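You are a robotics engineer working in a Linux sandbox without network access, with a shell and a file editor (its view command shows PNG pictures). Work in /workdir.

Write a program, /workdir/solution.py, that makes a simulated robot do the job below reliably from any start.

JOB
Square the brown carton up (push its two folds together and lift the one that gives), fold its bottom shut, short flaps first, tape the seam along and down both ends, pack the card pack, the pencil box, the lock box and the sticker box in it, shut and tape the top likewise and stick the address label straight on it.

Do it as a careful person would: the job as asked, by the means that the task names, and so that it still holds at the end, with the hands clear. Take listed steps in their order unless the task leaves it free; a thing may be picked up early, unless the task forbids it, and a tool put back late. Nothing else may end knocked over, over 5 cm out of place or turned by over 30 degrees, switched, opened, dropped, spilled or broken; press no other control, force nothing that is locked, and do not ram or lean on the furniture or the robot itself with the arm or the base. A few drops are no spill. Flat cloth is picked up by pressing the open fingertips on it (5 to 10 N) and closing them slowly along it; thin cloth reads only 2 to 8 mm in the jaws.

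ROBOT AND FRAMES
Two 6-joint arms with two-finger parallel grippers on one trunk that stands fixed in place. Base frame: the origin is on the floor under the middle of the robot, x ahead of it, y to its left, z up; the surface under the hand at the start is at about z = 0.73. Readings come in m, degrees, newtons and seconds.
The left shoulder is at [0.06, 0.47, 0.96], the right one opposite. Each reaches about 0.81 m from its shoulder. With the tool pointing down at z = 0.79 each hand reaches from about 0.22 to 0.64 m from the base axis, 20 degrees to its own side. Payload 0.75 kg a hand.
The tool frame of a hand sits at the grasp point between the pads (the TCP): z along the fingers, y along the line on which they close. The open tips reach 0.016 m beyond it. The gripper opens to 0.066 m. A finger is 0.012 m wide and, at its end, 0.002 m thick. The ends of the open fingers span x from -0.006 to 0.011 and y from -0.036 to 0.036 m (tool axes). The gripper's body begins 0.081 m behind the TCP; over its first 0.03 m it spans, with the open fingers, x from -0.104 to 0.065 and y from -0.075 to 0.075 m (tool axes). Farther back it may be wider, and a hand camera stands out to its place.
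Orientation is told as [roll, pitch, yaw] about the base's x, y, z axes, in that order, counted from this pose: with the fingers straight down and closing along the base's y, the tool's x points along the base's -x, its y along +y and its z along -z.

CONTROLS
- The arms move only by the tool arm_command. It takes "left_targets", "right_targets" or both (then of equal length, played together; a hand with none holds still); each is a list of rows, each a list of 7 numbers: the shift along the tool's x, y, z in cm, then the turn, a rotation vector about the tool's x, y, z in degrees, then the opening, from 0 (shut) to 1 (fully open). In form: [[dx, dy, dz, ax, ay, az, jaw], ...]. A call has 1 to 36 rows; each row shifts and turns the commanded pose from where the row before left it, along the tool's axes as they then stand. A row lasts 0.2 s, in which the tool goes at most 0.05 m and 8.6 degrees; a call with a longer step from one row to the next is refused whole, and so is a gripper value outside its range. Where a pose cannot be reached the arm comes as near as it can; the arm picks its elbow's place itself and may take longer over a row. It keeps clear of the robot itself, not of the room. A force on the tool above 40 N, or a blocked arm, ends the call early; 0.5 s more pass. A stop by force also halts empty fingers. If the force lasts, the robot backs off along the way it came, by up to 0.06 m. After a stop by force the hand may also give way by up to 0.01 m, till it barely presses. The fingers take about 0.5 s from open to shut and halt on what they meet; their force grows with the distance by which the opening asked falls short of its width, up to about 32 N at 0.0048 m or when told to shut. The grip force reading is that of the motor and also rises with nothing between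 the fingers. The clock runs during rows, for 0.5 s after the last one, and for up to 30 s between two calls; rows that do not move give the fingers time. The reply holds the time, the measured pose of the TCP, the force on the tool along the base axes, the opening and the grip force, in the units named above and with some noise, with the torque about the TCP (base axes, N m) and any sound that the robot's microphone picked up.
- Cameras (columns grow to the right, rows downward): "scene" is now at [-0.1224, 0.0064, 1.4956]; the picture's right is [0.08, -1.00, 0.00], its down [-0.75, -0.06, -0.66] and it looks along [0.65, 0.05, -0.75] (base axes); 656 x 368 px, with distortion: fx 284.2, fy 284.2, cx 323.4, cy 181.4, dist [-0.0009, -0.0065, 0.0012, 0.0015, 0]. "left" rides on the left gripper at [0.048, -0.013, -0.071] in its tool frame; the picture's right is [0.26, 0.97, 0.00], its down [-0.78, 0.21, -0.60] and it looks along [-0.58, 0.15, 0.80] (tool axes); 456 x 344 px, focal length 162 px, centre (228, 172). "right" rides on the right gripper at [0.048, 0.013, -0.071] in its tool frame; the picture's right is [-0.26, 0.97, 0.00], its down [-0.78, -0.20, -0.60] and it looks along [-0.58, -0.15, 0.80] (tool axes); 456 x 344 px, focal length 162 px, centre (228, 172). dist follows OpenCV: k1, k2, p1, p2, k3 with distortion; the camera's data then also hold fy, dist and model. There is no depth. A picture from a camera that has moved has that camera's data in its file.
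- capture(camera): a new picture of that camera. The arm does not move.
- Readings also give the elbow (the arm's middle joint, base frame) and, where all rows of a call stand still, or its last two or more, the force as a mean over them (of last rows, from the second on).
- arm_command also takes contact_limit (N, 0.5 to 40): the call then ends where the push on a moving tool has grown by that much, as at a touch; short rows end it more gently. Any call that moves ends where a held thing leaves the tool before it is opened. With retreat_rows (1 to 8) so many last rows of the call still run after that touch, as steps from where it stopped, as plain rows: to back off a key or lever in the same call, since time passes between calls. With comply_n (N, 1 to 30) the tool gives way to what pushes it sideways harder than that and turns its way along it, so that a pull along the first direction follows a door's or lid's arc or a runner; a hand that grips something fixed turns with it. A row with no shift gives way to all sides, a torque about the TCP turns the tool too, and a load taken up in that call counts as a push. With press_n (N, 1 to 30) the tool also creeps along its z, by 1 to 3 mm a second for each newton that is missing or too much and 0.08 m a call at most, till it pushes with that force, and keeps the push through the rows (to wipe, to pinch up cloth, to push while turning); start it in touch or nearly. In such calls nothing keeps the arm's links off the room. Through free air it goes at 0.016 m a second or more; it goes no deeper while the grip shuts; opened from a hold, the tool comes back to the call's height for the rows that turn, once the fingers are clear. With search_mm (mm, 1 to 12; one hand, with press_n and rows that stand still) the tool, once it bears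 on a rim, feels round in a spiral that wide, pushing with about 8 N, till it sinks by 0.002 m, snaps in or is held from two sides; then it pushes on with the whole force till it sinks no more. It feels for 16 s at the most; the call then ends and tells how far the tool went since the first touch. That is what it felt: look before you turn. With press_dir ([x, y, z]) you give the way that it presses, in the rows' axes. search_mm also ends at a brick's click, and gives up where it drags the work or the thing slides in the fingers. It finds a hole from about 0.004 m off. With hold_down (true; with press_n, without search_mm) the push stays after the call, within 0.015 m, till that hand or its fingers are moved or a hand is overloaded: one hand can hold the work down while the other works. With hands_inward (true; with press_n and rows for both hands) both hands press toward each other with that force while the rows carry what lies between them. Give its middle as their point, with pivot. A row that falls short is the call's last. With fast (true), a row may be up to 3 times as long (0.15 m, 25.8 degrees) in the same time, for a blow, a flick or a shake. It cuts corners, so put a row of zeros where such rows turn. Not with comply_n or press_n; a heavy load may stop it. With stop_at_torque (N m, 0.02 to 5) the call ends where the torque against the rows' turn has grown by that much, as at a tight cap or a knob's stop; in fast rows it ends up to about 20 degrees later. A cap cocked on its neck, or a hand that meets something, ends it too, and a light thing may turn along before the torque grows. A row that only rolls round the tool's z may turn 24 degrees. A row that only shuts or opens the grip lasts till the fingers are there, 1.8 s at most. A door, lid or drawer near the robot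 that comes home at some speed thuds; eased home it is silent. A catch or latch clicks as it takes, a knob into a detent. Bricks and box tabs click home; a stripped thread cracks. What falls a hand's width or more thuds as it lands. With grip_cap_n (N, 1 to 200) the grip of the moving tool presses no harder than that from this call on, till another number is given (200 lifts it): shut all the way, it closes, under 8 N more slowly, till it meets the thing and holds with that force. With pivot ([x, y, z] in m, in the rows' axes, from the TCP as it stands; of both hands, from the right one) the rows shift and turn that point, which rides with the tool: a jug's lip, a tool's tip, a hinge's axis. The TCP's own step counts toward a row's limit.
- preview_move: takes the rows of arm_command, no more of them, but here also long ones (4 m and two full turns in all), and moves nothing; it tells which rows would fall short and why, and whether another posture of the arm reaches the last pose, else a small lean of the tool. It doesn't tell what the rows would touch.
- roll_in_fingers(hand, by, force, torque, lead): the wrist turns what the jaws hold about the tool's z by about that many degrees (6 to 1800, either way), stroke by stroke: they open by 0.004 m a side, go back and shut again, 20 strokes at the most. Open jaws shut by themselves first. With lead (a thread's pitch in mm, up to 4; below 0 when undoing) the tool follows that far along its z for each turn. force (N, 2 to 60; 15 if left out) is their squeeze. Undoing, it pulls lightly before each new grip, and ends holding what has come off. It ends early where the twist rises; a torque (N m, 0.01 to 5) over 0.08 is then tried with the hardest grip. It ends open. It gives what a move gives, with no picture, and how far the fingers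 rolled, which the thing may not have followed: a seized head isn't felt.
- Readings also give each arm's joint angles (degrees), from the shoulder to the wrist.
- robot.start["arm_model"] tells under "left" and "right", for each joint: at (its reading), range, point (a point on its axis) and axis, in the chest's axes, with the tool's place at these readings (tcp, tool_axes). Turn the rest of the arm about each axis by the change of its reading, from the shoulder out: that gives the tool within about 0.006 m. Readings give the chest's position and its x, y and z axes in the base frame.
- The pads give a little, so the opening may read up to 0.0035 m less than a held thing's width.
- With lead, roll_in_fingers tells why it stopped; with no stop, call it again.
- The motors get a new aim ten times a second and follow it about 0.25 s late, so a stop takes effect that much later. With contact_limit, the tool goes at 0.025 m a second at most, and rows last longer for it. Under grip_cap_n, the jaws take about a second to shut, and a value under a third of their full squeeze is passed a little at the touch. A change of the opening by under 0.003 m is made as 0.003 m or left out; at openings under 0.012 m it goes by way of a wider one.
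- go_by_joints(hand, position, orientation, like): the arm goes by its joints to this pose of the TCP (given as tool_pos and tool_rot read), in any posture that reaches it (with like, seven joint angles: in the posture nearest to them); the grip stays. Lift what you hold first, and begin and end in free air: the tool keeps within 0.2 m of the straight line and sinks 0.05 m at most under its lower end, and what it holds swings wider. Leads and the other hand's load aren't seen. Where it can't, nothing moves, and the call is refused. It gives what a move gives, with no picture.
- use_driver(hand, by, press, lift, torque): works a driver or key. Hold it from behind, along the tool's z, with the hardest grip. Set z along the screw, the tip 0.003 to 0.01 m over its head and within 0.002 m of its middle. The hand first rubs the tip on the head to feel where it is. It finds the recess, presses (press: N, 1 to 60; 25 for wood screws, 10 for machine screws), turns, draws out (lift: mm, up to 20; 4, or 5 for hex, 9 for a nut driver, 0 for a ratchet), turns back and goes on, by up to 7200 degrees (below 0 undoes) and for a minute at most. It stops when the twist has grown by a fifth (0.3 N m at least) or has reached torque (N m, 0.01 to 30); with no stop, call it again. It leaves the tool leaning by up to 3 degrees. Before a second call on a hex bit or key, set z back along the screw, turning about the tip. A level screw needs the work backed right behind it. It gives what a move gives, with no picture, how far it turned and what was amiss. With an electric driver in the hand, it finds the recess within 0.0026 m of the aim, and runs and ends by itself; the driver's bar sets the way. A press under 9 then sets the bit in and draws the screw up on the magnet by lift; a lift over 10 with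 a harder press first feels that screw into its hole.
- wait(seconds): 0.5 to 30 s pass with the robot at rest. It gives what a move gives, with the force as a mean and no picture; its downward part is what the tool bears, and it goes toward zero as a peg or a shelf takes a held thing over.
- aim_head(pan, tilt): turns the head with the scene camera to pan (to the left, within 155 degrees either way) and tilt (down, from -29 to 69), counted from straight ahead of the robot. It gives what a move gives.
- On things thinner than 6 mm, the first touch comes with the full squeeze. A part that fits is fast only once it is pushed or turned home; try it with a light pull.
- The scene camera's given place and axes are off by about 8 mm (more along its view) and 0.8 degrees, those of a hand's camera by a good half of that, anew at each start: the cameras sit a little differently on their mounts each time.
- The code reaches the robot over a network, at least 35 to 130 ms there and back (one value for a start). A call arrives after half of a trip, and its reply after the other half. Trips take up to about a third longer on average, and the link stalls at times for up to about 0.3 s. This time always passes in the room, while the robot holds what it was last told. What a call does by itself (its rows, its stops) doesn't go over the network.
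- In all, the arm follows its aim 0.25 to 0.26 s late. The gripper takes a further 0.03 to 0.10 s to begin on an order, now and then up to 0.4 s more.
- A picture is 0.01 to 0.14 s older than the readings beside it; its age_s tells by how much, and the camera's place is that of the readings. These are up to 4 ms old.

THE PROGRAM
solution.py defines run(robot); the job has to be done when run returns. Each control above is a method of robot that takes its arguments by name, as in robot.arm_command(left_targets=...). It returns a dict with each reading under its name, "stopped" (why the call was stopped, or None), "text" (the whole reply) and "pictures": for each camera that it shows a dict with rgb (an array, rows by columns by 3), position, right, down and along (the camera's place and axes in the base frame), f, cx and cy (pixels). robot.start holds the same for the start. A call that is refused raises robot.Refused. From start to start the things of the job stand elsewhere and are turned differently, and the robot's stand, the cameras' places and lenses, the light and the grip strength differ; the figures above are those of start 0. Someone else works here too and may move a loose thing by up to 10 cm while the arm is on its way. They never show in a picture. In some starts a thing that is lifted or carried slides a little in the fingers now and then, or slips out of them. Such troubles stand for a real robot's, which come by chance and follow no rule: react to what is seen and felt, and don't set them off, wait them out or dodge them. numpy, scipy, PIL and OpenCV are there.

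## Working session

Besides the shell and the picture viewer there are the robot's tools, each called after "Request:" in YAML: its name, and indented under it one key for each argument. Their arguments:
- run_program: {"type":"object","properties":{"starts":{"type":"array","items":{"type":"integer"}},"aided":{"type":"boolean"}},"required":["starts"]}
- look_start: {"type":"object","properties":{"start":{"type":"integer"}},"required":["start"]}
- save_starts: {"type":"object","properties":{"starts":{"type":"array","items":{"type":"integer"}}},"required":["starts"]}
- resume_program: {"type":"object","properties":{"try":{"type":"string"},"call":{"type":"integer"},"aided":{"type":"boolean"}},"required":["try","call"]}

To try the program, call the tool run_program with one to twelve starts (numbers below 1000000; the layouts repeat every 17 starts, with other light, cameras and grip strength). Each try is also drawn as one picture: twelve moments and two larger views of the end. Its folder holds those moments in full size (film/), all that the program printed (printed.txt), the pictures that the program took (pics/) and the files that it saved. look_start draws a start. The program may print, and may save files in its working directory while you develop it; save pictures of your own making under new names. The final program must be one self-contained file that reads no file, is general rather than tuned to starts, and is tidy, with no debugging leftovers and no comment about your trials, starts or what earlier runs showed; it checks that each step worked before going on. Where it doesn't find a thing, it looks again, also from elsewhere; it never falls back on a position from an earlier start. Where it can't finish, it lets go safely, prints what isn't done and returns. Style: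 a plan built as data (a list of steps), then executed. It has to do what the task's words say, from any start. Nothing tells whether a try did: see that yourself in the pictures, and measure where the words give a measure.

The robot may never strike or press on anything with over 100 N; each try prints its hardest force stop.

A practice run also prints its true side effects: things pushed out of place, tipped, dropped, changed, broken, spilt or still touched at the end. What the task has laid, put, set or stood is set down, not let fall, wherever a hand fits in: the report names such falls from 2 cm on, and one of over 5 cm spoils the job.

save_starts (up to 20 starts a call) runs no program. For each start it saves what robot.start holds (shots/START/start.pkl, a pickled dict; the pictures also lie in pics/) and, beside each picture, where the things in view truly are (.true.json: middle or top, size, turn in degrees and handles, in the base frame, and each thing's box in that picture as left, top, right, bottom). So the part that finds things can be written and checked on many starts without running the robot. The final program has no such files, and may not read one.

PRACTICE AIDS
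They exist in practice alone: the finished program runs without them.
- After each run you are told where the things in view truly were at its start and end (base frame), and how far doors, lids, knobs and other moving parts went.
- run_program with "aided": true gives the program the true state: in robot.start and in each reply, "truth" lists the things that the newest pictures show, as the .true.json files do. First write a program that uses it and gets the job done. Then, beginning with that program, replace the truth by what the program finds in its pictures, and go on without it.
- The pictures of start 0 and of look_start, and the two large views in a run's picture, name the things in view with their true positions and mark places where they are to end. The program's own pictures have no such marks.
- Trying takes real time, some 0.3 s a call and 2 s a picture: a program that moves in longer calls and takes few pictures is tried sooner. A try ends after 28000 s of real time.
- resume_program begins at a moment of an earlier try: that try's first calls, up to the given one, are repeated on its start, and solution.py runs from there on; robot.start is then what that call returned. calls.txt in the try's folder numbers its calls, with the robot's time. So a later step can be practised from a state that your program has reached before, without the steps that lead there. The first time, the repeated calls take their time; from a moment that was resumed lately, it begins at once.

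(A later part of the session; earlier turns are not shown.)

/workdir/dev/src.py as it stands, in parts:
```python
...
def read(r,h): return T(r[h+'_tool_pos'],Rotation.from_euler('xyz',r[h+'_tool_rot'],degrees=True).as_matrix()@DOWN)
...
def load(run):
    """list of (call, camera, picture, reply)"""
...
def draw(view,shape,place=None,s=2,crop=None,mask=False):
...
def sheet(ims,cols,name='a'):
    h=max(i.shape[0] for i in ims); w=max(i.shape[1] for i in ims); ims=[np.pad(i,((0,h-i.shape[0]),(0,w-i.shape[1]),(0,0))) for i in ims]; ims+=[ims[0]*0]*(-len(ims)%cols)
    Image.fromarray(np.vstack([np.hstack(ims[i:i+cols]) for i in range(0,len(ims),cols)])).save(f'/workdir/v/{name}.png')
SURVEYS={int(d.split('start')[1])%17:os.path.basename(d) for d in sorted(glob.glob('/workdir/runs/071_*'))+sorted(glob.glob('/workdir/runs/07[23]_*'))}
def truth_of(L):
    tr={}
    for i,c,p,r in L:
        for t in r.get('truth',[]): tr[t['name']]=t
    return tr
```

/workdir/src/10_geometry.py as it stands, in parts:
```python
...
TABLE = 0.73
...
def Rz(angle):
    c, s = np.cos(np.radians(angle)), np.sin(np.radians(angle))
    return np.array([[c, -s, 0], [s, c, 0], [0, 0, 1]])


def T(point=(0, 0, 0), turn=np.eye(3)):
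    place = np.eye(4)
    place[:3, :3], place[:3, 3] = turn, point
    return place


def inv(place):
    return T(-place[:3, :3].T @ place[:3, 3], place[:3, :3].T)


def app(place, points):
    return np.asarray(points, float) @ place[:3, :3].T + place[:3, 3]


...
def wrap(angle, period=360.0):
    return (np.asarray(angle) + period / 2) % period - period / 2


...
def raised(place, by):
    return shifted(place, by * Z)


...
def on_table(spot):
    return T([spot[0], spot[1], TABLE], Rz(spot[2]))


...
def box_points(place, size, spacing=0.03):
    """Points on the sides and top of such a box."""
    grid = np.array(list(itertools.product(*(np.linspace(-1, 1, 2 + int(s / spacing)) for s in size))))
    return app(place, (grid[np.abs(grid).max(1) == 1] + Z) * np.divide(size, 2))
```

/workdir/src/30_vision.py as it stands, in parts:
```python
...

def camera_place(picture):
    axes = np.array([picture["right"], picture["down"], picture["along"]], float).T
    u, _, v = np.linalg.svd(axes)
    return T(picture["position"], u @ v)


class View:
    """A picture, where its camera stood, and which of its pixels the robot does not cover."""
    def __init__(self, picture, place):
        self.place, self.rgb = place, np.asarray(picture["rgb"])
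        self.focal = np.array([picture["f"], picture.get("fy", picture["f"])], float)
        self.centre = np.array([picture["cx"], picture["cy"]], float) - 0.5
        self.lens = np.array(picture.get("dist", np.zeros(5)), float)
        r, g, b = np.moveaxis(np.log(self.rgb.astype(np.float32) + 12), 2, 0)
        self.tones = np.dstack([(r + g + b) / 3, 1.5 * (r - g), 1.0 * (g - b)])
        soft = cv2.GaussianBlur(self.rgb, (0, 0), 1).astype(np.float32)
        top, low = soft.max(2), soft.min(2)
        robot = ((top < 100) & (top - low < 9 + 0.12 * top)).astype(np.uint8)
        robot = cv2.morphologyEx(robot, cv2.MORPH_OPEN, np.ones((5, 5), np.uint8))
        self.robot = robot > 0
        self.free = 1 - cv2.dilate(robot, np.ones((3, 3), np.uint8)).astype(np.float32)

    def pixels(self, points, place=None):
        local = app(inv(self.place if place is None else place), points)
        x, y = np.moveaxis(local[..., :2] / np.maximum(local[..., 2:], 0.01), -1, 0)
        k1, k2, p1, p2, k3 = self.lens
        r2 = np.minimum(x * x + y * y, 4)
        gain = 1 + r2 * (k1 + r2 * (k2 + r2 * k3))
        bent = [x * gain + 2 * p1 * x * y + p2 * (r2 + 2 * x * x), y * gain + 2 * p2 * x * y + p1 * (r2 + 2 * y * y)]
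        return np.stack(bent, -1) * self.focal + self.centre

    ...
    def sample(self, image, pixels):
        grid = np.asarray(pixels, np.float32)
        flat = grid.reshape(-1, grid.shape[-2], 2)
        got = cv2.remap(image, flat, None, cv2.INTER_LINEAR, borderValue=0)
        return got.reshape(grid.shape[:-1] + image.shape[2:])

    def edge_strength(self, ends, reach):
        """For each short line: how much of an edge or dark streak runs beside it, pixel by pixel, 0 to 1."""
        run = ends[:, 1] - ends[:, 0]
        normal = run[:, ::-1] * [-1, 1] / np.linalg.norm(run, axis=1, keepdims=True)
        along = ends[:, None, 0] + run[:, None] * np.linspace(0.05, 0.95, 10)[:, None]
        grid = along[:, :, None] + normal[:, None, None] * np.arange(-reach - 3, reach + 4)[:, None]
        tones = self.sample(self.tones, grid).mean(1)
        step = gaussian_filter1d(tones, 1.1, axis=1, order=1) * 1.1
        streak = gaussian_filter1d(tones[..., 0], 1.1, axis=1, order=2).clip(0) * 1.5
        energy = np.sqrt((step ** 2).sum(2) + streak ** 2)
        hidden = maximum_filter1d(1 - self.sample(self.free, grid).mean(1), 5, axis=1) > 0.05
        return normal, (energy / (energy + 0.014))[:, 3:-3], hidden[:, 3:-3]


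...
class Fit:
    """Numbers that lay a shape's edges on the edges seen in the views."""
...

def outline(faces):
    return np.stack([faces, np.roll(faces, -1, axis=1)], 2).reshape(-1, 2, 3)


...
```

View /workdir/v/a.png

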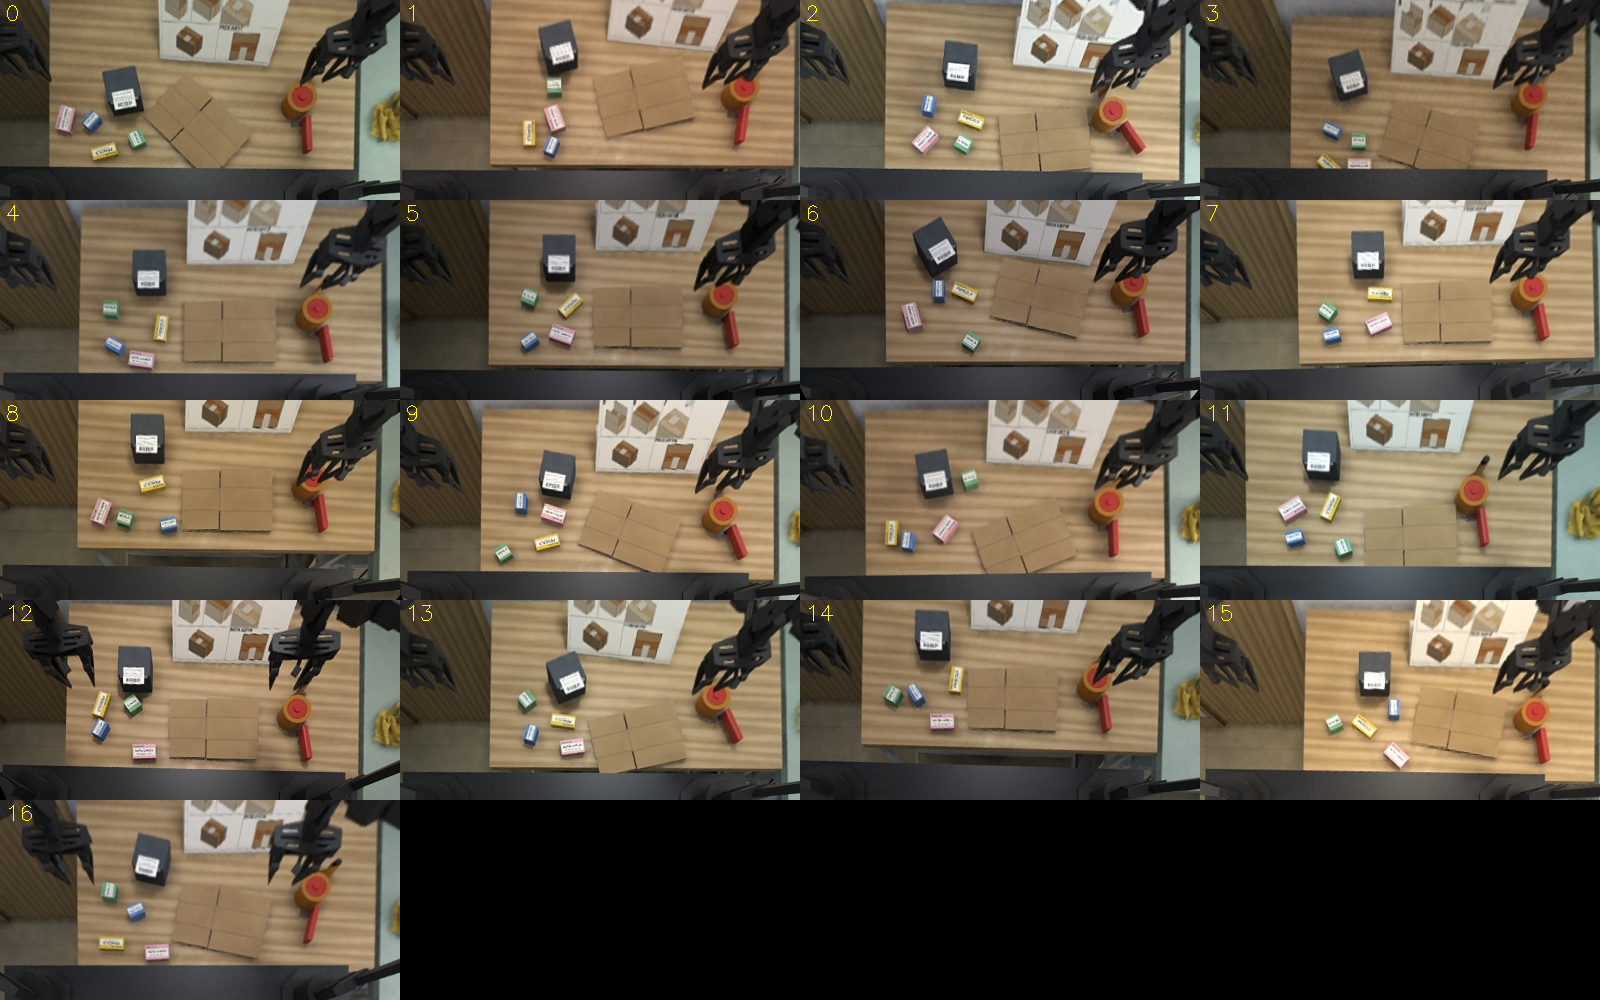

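```bash
cd /workdir && cat > /tmp/a.py <<'E'
exec(open('/workdir/dev/src.py').read())
import collections
C=collections.defaultdict(list)
gx,gy=np.meshgrid(np.arange(.26,.62,.004),np.arange(.28,-.6,-.004),indexing='ij')
for n in range(17):
    L=load(SURVEYS[n]); tr=truth_of(L); p=[x[2] for x in L if x[1]=='scene'][1]; v=View(p,camera_place(p))
    px=v.pixels(np.dstack([gx,gy,gx*0+TABLE])); wood=np.median(v.sample(v.tones,px)[v.sample(v.free,px)>.9],0); C['wood'].append(wood)
    for name,d in(('card pack',(0,-1)),('pencil box',(-.5,1)),('lock box',(-1,-1)),('sticker box',(-1,0)),('red tape gun',(1,-.3)),('label feeder',None),('address label',1)):
        t=tr[name]; P=on_table([*t['centre'][:2],t['yaw']]); s=np.array(t['size'])
        pts=app(P,np.random.uniform(-.5,.5,(1,3000,3))*s*[1,1,0]+[0,0,t['centre'][2]-TABLE+(s[2]/2 if d is None else 0)]); c=v.sample(v.tones,v.pixels(pts))[0]-wood
        k=-c[:,0] if d is None else c[:,0] if d==1 else c[:,1:]@d
        if name=='card pack': k=k+c[:,1]*.6
        C[name].append(np.median(c[k>np.percentile(k,85 if 'gun' in name else 65)],0))
for k,v in C.items(): print(k,np.mean(v,0),np.std(v,0),np.min(v,0),np.max(v,0))
L=load(SURVEYS[15]); print(truth_of(L)['red tape gun'],truth_of(L)['label feeder'],truth_of(L)['address label'])
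sheet([p['rgb'] for i,c,p,r in L if c!='scene'][2:14],4)
E
python3 /tmp/a.py
```

```text
wood [4.915 0.246 0.272] [0.088 0.042 0.032] [4.777 0.14  0.222] [5.07  0.318 0.346]
card pack [ 0.151  0.084 -0.293] [0.203 0.09  0.012] [-0.241 -0.164 -0.314] [ 0.397  0.217 -0.27 ]
pencil box [-0.04  -0.028  0.373] [0.228 0.046 0.141] [-0.646 -0.115  0.165] [0.191 0.077 0.621]
lock box [-0.237 -0.553 -0.515] [0.29  0.078 0.053] [-0.649 -0.638 -0.573] [ 0.276 -0.342 -0.357]
sticker box [-0.072 -0.604 -0.04 ] [0.199 0.07  0.031] [-0.622 -0.672 -0.111] [ 0.194 -0.432  0.025]
red tape gun [-0.428  1.127 -0.162] [0.066 0.037 0.019] [-0.635  1.033 -0.185] [-0.351  1.186 -0.111]
label feeder [-0.458 -0.328 -0.329] [0.043 0.013 0.005] [-0.535 -0.345 -0.34 ] [-0.396 -0.304 -0.321]
address label [ 0.571 -0.253 -0.267] [0.039 0.021 0.02 ] [ 0.502 -0.297 -0.337] [ 0.639 -0.212 -0.246]
{'name': 'red tape gun', 'centre': [0.406, -0.626, 0.759], 'size': [0.307, 0.125, 0.058], 'yaw': 10.0, 'tilt': 0, 'foot_top_z': [0.73, 0.788], 'handles': [[0.317, -0.659, 0.759]]} {'name': 'label feeder', 'centre': [0.583, 0.01, 0.767], 'size': [0.12, 0.118, 0.075], 'yaw': -90.0, 'tilt': 0, 'foot_top_z': [0.73, 0.805]} {'name': 'address label', 'centre': [0.53, 0.01, 0.806], 'size': [0.076, 0.06, 0.0], 'yaw': -90.0, 'tilt': 0, 'foot_top_z': [0.805, 0.806]}
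```

View /workdir/v/a.png

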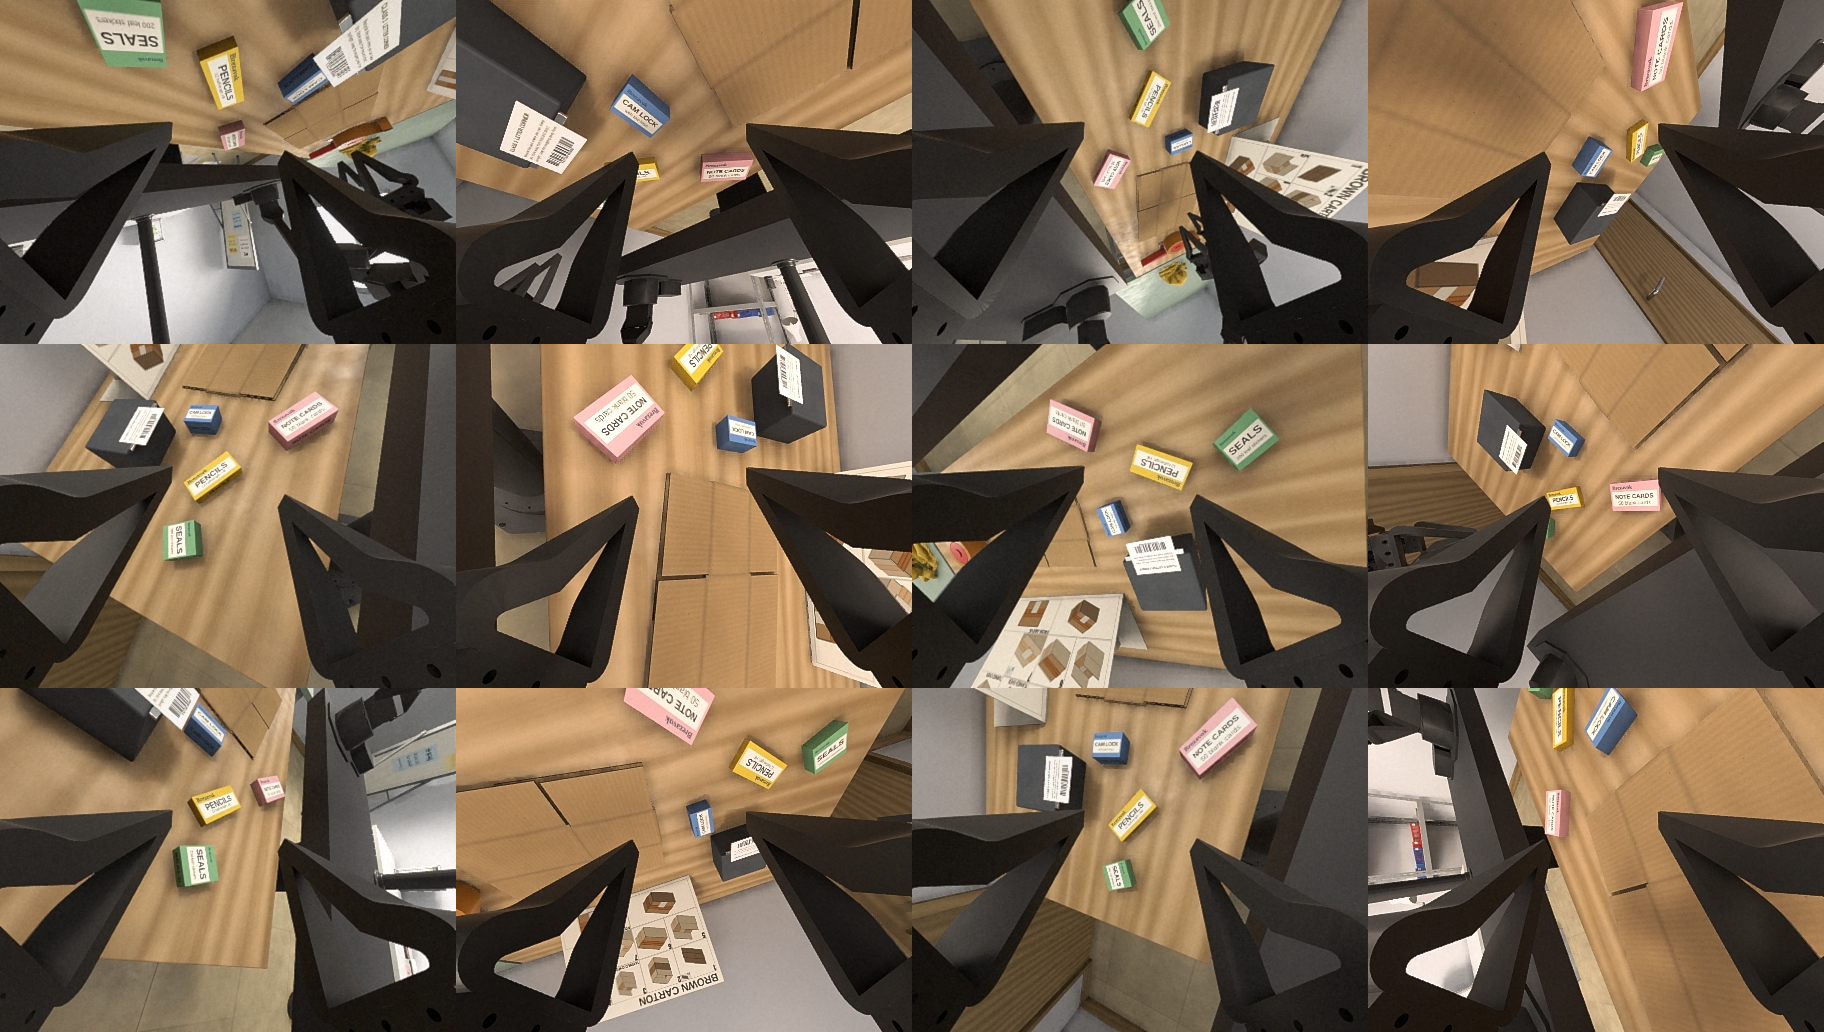

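```bash
cd /workdir && cat > /tmp/a.py <<'E'
exec(open('/workdir/dev/src.py').read())
ims=[]
for n in (1,3,11,14):
    L=load(SURVEYS[n]); ims.append([p['rgb'] for i,c,p,r in L if c=='right'][7])
for run in ('043*','050*','053*','054*'):
    L=load(run); print(run,[(i,c) for i,c,p,r in L][-12:]); 
    for c0 in('right','left'):
        x=[p['rgb'] for i,c,p,r in L if c==c0]
        if x: ims.append(x[-1])
sheet(ims,4)
E
python3 /tmp/a.py; ls v | head -40
```

```text
043* [(28, 'scene'), (29, 'left'), (30, 'right'), (32, 'left'), (33, 'scene'), (35, 'left'), (36, 'scene'), (38, 'left'), (39, 'scene'), (42, 'scene'), (47, 'scene'), (49, 'scene')]
050* [(0, 'scene'), (2, 'left'), (4, 'left'), (6, 'left'), (8, 'left'), (10, 'left'), (12, 'left'), (14, 'left'), (16, 'left'), (18, 'left'), (19, 'scene')]
053* [(0, 'scene'), (2, 'scene'), (4, 'scene'), (6, 'scene'), (8, 'scene'), (10, 'scene'), (12, 'scene'), (14, 'scene'), (16, 'scene'), (18, 'scene')]
054* [(10, 'scene'), (12, 'scene'), (14, 'scene'), (16, 'scene'), (18, 'scene'), (20, 'scene'), (22, 'scene'), (24, 'scene'), (26, 'scene'), (28, 'scene'), (30, 'scene'), (32, 'scene')]
a.png
b.png
c.png
```

View /workdir/v/a.png

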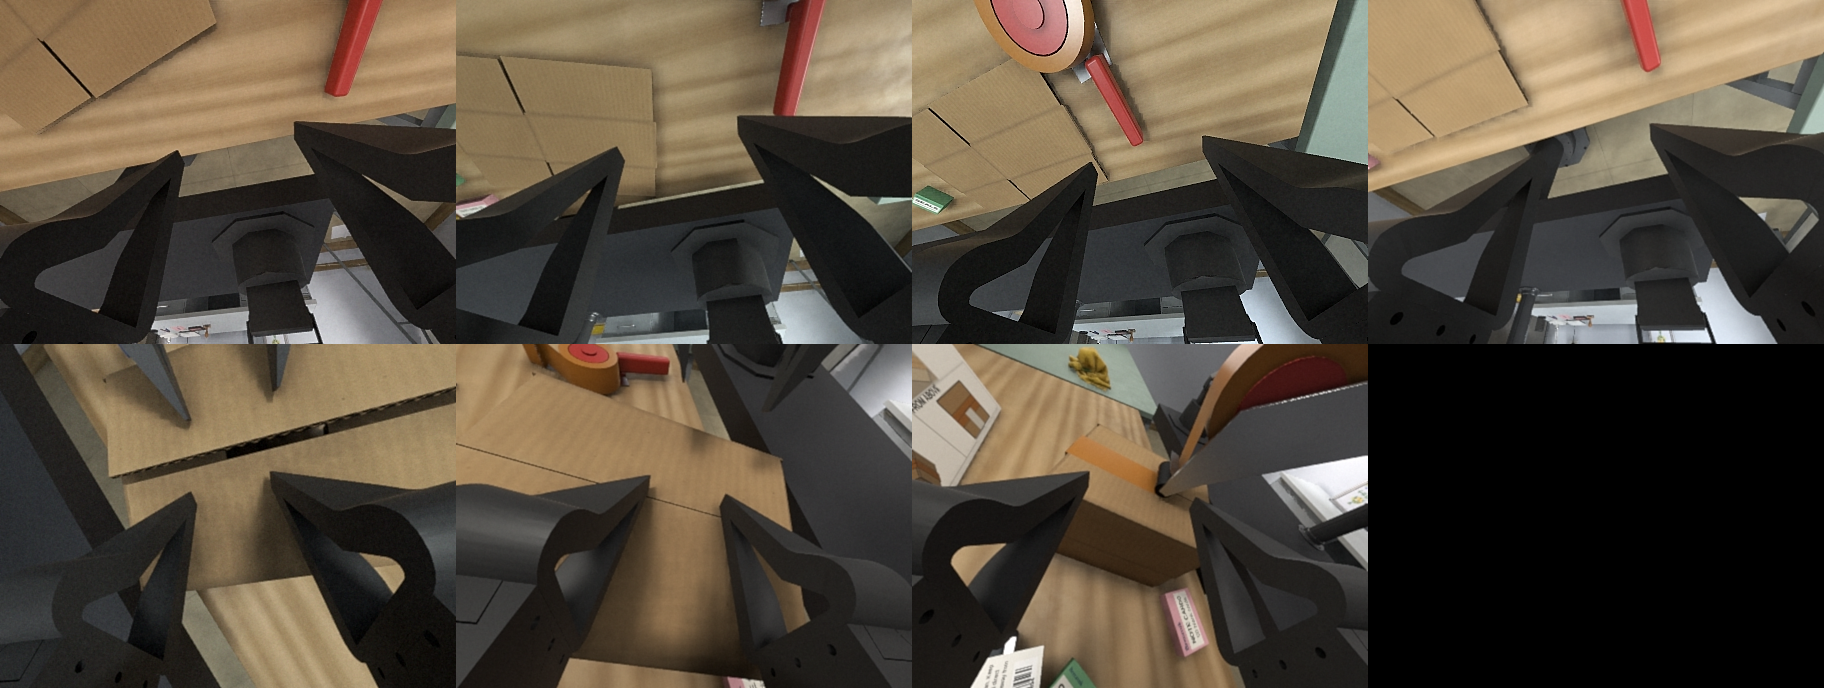

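```bash
cd /workdir && python3 - <<'E'
s=open('src/30_vision.py').read()
# move shapes into their own part
i=s.index("def outline(faces)")
s=s[:i].rstrip()+"\n\n\n"
s=s.replace('''        self.robot = robot > 0
        self.free = 1 - cv2.dilate(robot, np.ones((3, 3), np.uint8)).astype(np.float32)
''','''        self.free = 1 - cv2.dilate(robot, np.ones((3, 3), np.uint8)).astype(np.float32)
        self.wood = None
''')
s=s.replace('''    def edge_strength(self''','''    def plan(self, image, height, grid=PLAN):
        """The image as seen from above, if all in it lay at this height."""
        return self.sample(image, self.pixels(grid + (height - TABLE) * Z))

    def learn_light(self):
        """Takes the wood in the middle of the table as the measure of all colours."""
        middle = PLAN[22:112:2, 45:270:2]
        shown = self.plan(self.free, TABLE, middle) > 0.9
        if shown.sum() > 200:
            self.wood = np.median(self.plan(self.tones, TABLE, middle)[shown], axis=0)

    def painted(self, colour):
        """1 where a pixel has this colour, else 0."""
        if self.wood is None:
            return np.zeros_like(self.free)
        light, red, yellow = np.moveaxis(cv2.GaussianBlur(self.tones, (0, 0), 0.6) - self.wood + WOOD, 2, 0)
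        depth, hue = np.hypot(red, yellow), np.degrees(np.arctan2(yellow, red))
        right = (np.abs(wrap(hue - colour.hue)) <= colour.width) & (depth >= colour.palest) & (depth < colour.deepest)
        return (right & (light > colour.darkest) & (light < colour.lightest)).astype(np.float32)

    def uncover(self, points):
        """Tells that what is dark between these points is not the robot."""
        if (app(inv(self.place), points)[:, 2] > 0.03).all():
            hull = cv2.convexHull(self.pixels(points).clip(-2000, 2000).astype(np.int32))
            cv2.fillConvexPoly(self.free, hull, 1.0)
            cv2.polylines(self.free, [hull], True, 1.0, 9)

    def edge_strength(self''')
s=s.replace('''

def camera_place(picture):''','''
CELL = 0.004
PLAN = np.stack(np.meshgrid(np.arange(0.17, 0.87, CELL), np.arange(-0.76, 0.6, CELL), TABLE, indexing="ij"), -1)[:, :, 0]
WOOD = np.array([0.0, 0.25, 0.27])
Colour = namedtuple("Colour", "hue width palest deepest darkest lightest", defaults=(9.0, -1.0, 9.0))


def camera_place(picture):''',1)
s=s.replace("middle = PLAN[22:112:2, 45:270:2]","middle = PLAN[30:112:2, 45:260:2]")
s=s.replace("""        x, y = np.moveaxis(local[..., :2] / np.maximum(local[..., 2:], 0.01), -1, 0)""","""        x, y = np.moveaxis(local[..., :2] / np.maximum(local[..., 2:], 1e-3), -1, 0)""")
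s=s.replace("        self.wood = None\n","        self.wood = None\n        self.learn_light()\n")
open('src/30_vision.py','w').write(s)
E
cat > src/40_things.py <<'E'
# ---------------------------------------------------------------- what the things look like

Item = namedtuple("Item", "size colour")
ITEMS = {
    "card pack": Item((0.092, 0.056, 0.024), Colour(-4, 20, 0.18, 0.85)),
    "pencil box": Item((0.096, 0.046, 0.018), Colour(77, 14, 0.58)),
    "lock box": Item((0.062, 0.042, 0.032), Colour(219, 25, 0.25)),
    "sticker box": Item((0.054, 0.054, 0.028), Colour(147, 22, 0.25)),
}
RED = Colour(5, 16, 0.95)
WHITE = Colour(0, 180, 0.0, 0.13, 0.25)
DARK = Colour(0, 180, 0.0, 0.2, -9.0, -0.3)
BROWN = Colour(47, 18, 0.22, 0.62)
FEEDER_SIZE, LABEL_SIZE, LABEL_HEIGHT, LABEL_AHEAD = (0.118, 0.12, 0.075), (0.06, 0.076), 0.076, 0.053
FLAT_SIZE, FLAT_MIDDLE = (0.244, 0.36, 0.013), T([0, -0.075, 0])
GUN_HEIGHT, ROLL, ROLL_RADIUS, HUB_RADIUS = 0.029, np.array([0.033, 0.007, 0]), 0.056, 0.038
HANDLE = T([-0.0905, -0.017, -0.015]), (0.125, 0.022, 0.03)
NO_FACES = np.zeros((0, 4, 3))


def outline(faces):
    return np.stack([faces, np.roll(faces, -1, axis=1)], 2).reshape(-1, 2, 3)


def joined(shapes):
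    return tuple(np.concatenate(part) for part in zip(*shapes))


def rectangle(place, size):
    return app(place, np.array([[1, 1, 0], [-1, 1, 0], [-1, -1, 0], [1, -1, 0]]) * [size[0] / 2, size[1] / 2, 0])


def box_shape(place, size):
    """Edges and faces of a box that stands on the origin of its place."""
    low, high = rectangle(place, size), rectangle(place @ T(size[2] * Z), size)
    sides = np.stack([low, np.roll(low, -1, 0), np.roll(high, -1, 0), high], 1)
    return np.vstack([outline(np.array([low, high])), np.stack([low, high], 1)]), np.vstack([[high], sides])


def label_shape(place):
    return outline(rectangle(place, LABEL_SIZE)[None]), NO_FACES


def feeder_shape(place):
    """The feeder; its x leads away from the label that sticks out of it."""
    return label_shape(place @ T([-LABEL_AHEAD, 0, LABEL_HEIGHT]))[0], box_shape(place, FEEDER_SIZE)[1]


def flat_shape(place):
    """The flat carton; its place is under the middle of the lower long wall, y toward the left fold."""
    lines = [[[x, y0, z0], [x, y1, z1]] for x in (-0.121, -0.044, 0.044, 0.121)
             for y0, z0, y1, z1 in ((0.104, 0.008, -0.044, 0.012), (-0.046, 0.012, -0.254, 0.012))]
    lines += [[[x0, y, z], [x1, y, z]] for y, z in ((0.105, 0.006), (-0.045, 0.012), (-0.255, 0.010))
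              for x0, x1 in ((-0.121, -0.046), (-0.044, 0.044), (0.046, 0.121))]
    return app(place, lines), NO_FACES


def gun_shape(place, side=1):
    """The handle and one side of the roll; x leads from the handle to the roller, z along the roll's axis."""
    turns = np.radians(np.arange(0, 360, 24))
    circle = np.stack([np.cos(turns), np.sin(turns), 0 * turns], 1)
    rings = [ROLL + circle * radius * 1.007 + side * 0.024 * Z for radius in (ROLL_RADIUS, HUB_RADIUS)]
    return joined([(outline(app(place, rings)), NO_FACES), box_shape(place @ HANDLE[0], HANDLE[1])])


def shape_of(name, spot):
    """A thing as it lies on the table."""
    place = on_table(spot)
    if name in ITEMS:
        return box_shape(place, ITEMS[name].size)
    return {"flat": flat_shape, "feeder": feeder_shape, "gun": lambda at: gun_shape(raised(at, GUN_HEIGHT))}[name](place)


# ---------------------------------------------------------------- finding the things anywhere on the table

def colour_map(views, colour, height):
    """Seen from above: the share of the views that show this colour there."""
    votes = sum(view.plan(view.painted(colour), height) for view in views)
    return (votes / np.maximum(sum(view.plan(view.free, height) for view in views), 1)).astype(np.float32)


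def blur(image, width):
    return cv2.GaussianBlur(image, (0, 0), width / CELL)


def peaks(merit, count, floor):
    """The best few summits of a map, as points on the table."""
    tops = np.argwhere((merit == cv2.dilate(merit, np.ones((15, 15)))) & (merit > floor))
    return [PLAN[i, j, :2] for i, j in sorted(tops, key=lambda cell: -merit[tuple(cell)])[:count]]


def matched(marks, width):
    """Spots where marks(spot), a map with its pattern on a turned grid, fits best."""
    steps = np.arange(-0.72, 0.72, CELL)
    grid = np.stack(np.meshgrid(steps, steps, 0, indexing="ij"), -1)[:, :, 0]
    found = []
    for turn in np.arange(-width, width + 1, 5.0):
        points = app(on_table([0.45, -0.1, turn]), grid)
        merit = marks(points) * (np.abs(points[..., :2] - [0.45, -0.1]) < [0.27, 0.6]).all(-1)
        best = np.unravel_index(merit.argmax(), merit.shape)
        found.append((merit[best], [*points[best][:2], turn]))
    return [spot for _, spot in sorted(found, key=lambda pair: -pair[0])]


def pattern(lines=(), boxes=()):
    """A small map round its middle, of lines and of weighted rectangles."""
    image = np.zeros((141, 141), np.float32)
    cell = lambda point: (round(point[1] / CELL) + 70, round(point[0] / CELL) + 70)
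    for start, end in lines:
        cv2.line(image, cell(start), cell(end), 1.0)
    for start, end, weight in boxes:
        cv2.rectangle(image, cell(start), cell(end), weight, -1)
    return image


def flat_guesses(views):
    lines = flat_shape(T())[0]
    lengthwise = np.abs(lines[:, 1, 1] - lines[:, 0, 1]) > 0.01

    def marks(points):
        merit = 0
        for view in views:
            tones, free = (view.plan(image, TABLE + 0.01, points) for image in (view.tones, view.free))
            free = cv2.erode(free, np.ones((5, 5)))
            for axis, chosen in enumerate((lengthwise, ~lengthwise)):
                smooth = gaussian_filter1d(tones, 3, axis=1 - axis)
                step = (gaussian_filter1d(smooth, 0.9, axis=axis, order=1) ** 2).sum(2)
                energy = np.sqrt(step + (1.5 * gaussian_filter1d(smooth[..., 0], 0.9, axis=axis, order=2).clip(0)) ** 2)
                edges = free * energy / (energy + 0.014)
                edges = maximum_filter1d(edges - gaussian_filter1d(edges, 5, axis=axis), 3, axis=axis)
                merit += cv2.filter2D(edges, -1, pattern(lines[chosen]), borderType=0)
            brown = view.plan(view.painted(BROWN), TABLE + 0.01, points) - free
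            merit += cv2.filter2D(brown, -1, pattern(boxes=[((-0.12, -0.25), (0.12, 0.1), 0.1)]), borderType=0)
        return merit

    return matched(marks, 75)[:4]


def gun_guesses(views):
    red = pattern(boxes=[((-0.17, -0.05), (-0.02, 0.02), -0.5), ((-0.153, -0.03), (-0.028, -0.004), 2.0), ((0.0, -0.026), (0.066, 0.04), 1.0)])
    maps = [view.painted(RED) for view in views]
    marks = lambda points: cv2.filter2D(sum(view.plan(image, TABLE + 0.046, points) for view, image in zip(views, maps)), -1, red)
    return matched(marks, 90)[:2]


def feeder_guesses(views):
    level = TABLE + LABEL_HEIGHT
    white, dark = (sum(view.plan(view.painted(colour), level) for view in views) / len(views) for colour in (WHITE, DARK))
    merit = blur(white, 0.02) * np.roll(blur(dark, 0.025), -16, axis=0) * (1 - 2.5 * blur(white, 0.07)).clip(0)
    return [[*(point + LABEL_AHEAD * Rz(turn)[:2, 0]), turn] for point in peaks(merit, 1, 0.02) for turn in (-30, -10, 10, 30)]


def item_guesses(views, name):
    size, colour = ITEMS[name]
    share = colour_map(views, colour, TABLE + size[2] * 0.7)
    merit = blur(share, 0.028) - 1.5 * blur(share, 0.08)
    return [[*point, turn] for point in peaks(merit, 1, 0.02) for turn in range(0, 90 if size[0] == size[1] else 180, 22)]


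def spot_fit(views, name, guess, spread=(0.008, 0.008, 8)):
    if name == "feeder":
        for view in views:
            view.uncover(box_points(on_table(guess), FEEDER_SIZE, 1))
    return Fit(views, lambda spot: shape_of(name, spot), guess, spread)


def find(views, name):
    """The fit of a thing wherever these views show it, or None."""
    guesses = item_guesses(views, name) if name in ITEMS else {"flat": flat_guesses, "gun": gun_guesses, "feeder": feeder_guesses}[name](views)
    fits = [spot_fit(views, name, guess) for guess in guesses]
    return max(fits, key=lambda fit: fit.score, default=None)


E
cat >> dev/src.py <<'E'
def true_spots(tr):
    o={n:np.array([*tr[n]['centre'][:2],tr[n]['yaw']]) for n in ITEMS}
    c=tr['brown carton inside']; o['flat']=np.array([*(np.array(c['top'])+Rz(c['yaw']+90)@[.04,0,0])[:2],c['yaw']+90])
    o['gun']=np.array([*tr['red tape gun']['centre'][:2],tr['red tape gun']['yaw']]); t=tr['label feeder']; o['feeder']=np.array([*t['centre'][:2],t['yaw']+90]); return o
def miss(n,a,b):
    d=np.array(a)-b; d[2]=wrap(d[2],90 if n=='sticker box' else 180 if n in ITEMS else 360); return d*[1000,1000,1]
E
cat > /tmp/a.py <<'E'
exec(open('/workdir/dev/src.py').read())
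ims=[]
for n in range(17):
    L=load(SURVEYS[n]); tr=true_spots(truth_of(L)); p=[x[2] for x in L if x[1]=='scene'][1]; v=View(p,camera_place(p)); o=[]; S=[]; t=time.time()
    for name in tr:
        f=find([v],name)
        if f is None: o.append(name[:4]+' NONE'); continue
        o.append(f"{name[:4]} {','.join(f'{x:.0f}' for x in miss(name,f.values,tr[name]))} {f.score:.2f}/{f.seen}"); S.append(shape_of(name,f.values))
    print(n,' | '.join(o),f'{time.time()-t:.1f}s')
    if n in(1,3,8,11): ims.append(draw(v,joined(S),s=3,crop=(170,110,520,260)))
sheet(ims,2)
E
python3 /tmp/a.py
```

```text
0 card -1,-11,-49 0.61/12 | penc 4,-9,48 0.70/6 | lock -4,-0,85 0.60/9 | stic 8,-0,-1 0.78/9 | flat 9,-4,-0 0.72/32 | gun 11,-12,1 0.75/34 | feed 6,-35,-37 0.60/4 3.4s
1 card -27,-5,46 0.55/6 | penc -17,-14,-5 0.42/6 | lock -5,-7,13 0.68/9 | stic -20,-11,-3 0.67/9 | flat -3,-14,-1 0.76/29 | gun -1,-21,-0 0.78/20 | feed -3,-50,-41 0.47/4 3.5s
2 card -10,4,-50 0.53/6 | penc -24,4,61 0.58/6 | lock -2,11,5 0.72/9 | stic -8,19,-39 0.65/6 | flat -7,16,-1 0.77/24 | gun -12,25,-1 0.72/30 | feed -12,41,32 0.65/4 3.6s
3 card 31,-5,-1 0.64/6 | penc 25,-15,42 0.56/5 | lock 1,-9,-21 0.71/9 | stic 1,-6,-24 0.72/6 | flat -1,-1,-1 0.73/27 | gun -2,8,1 0.62/22 | feed -0,-10,-5 0.52/4 3.7s
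4 card -2,-31,-88 0.59/8 | penc -16,-6,7 0.55/6 | lock -16,-11,-3 0.61/9 | stic -14,-15,-22 0.62/9 | flat -17,-13,-0 0.70/37 | gun -12,-16,2 0.77/36 | feed -15,-23,-10 0.50/4 3.3s
5 card -15,4,21 0.55/8 | penc -46,1,68 0.49/6 | lock -8,-2,-1 0.70/9 | stic -12,-3,-2 0.49/9 | flat -119,652,-3 0.74/9 | gun -9,11,0 0.75/29 | feed -9,-10,-9 0.51/4 3.5s
6 card -9,2,2 0.58/9 | penc 4,3,21 0.62/9 | lock 7,-2,-46 0.71/8 | stic 8,7,3 0.58/9 | flat -155,659,-74 0.74/7 | gun 14,7,-0 0.79/29 | feed 21,-40,-55 0.58/4 3.4s
7 card -1,9,19 0.55/6 | penc -18,25,-64 0.53/6 | lock 2,11,21 0.65/9 | stic -3,15,-39 0.75/9 | flat 8,16,1 0.75/32 | gun 19,24,1 0.76/26 | feed 2,8,-9 0.54/4 3.6s
8 card 1,-11,-29 0.61/12 | penc 3,-6,23 0.54/9 | lock 11,-5,-12 0.74/7 | stic 13,-5,16 0.79/9 | flat 6,-4,-0 0.74/38 | gun 6,-1,-1 0.79/29 | feed 12,-16,-9 0.54/4 3.5s
9 card -17,-14,-1 0.59/12 | penc -28,-9,51 0.59/9 | lock -17,-18,4 0.71/9 | stic -10,-17,-3 0.74/9 | flat -14,-7,0 0.72/37 | gun -16,5,1 0.81/41 | feed -18,-16,-1 0.59/4 3.4s
10 card -25,-8,-13 0.66/11 | penc -25,-5,0 0.66/9 | lock -21,-14,29 0.59/9 | stic -42,-4,-13 0.60/9 | flat -17,-3,1 0.73/32 | gun -6,0,2 0.72/35 | feed -31,-34,-35 0.53/4 3.4s
11 card 11,4,21 0.47/12 | penc 4,2,-43 0.55/8 | lock 17,11,-19 0.69/9 | stic 12,5,1 0.64/9 | flat 53,549,-80 0.52/14 | gun 21,-3,0 0.76/34 | feed 21,-14,-27 0.41/4 3.5s
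12 card -0,-21,-90 0.71/9 | penc -5,-23,39 0.57/6 | lock 6,-10,-4 0.62/9 | stic -2,-10,-11 0.64/7 | flat -5,-3,-1 0.68/40 | gun -12,9,-1 0.80/40 | feed -4,-21,-10 0.64/4 3.5s
13 card -23,0,-7 0.59/7 | penc -43,17,72 0.65/6 | lock -17,-1,8 0.73/9 | stic -24,-6,-12 0.72/9 | flat -19,6,-1 0.72/27 | gun -24,19,0 0.78/25 | feed -30,8,9 0.62/4 3.5s
14 card 4,-13,87 0.65/7 | penc -4,4,-64 0.52/6 | lock -3,5,-57 0.54/9 | stic 26,4,25 0.74/9 | flat -64,4,-1 0.80/29 | gun 4,8,-3 0.76/25 | feed 26,-10,-9 0.47/4 3.5s
15 card -19,7,-52 0.58/6 | penc -41,-16,-56 0.58/6 | lock -20,-4,-2 0.76/9 | stic -24,-15,-4 0.60/9 | flat -20,2,-1 0.70/32 | gun -21,17,-0 0.73/31 | feed -20,-16,-9 0.63/4 3.5s
16 card 15,-4,-4 0.62/8 | penc 7,-5,0 0.60/9 | lock -6,-9,-23 0.52/9 | stic 14,-1,30 0.72/7 | flat 16,-2,0 0.78/35 | gun 21,0,-1 0.72/28 | feed 12,32,41 0.44/4 3.3s
```

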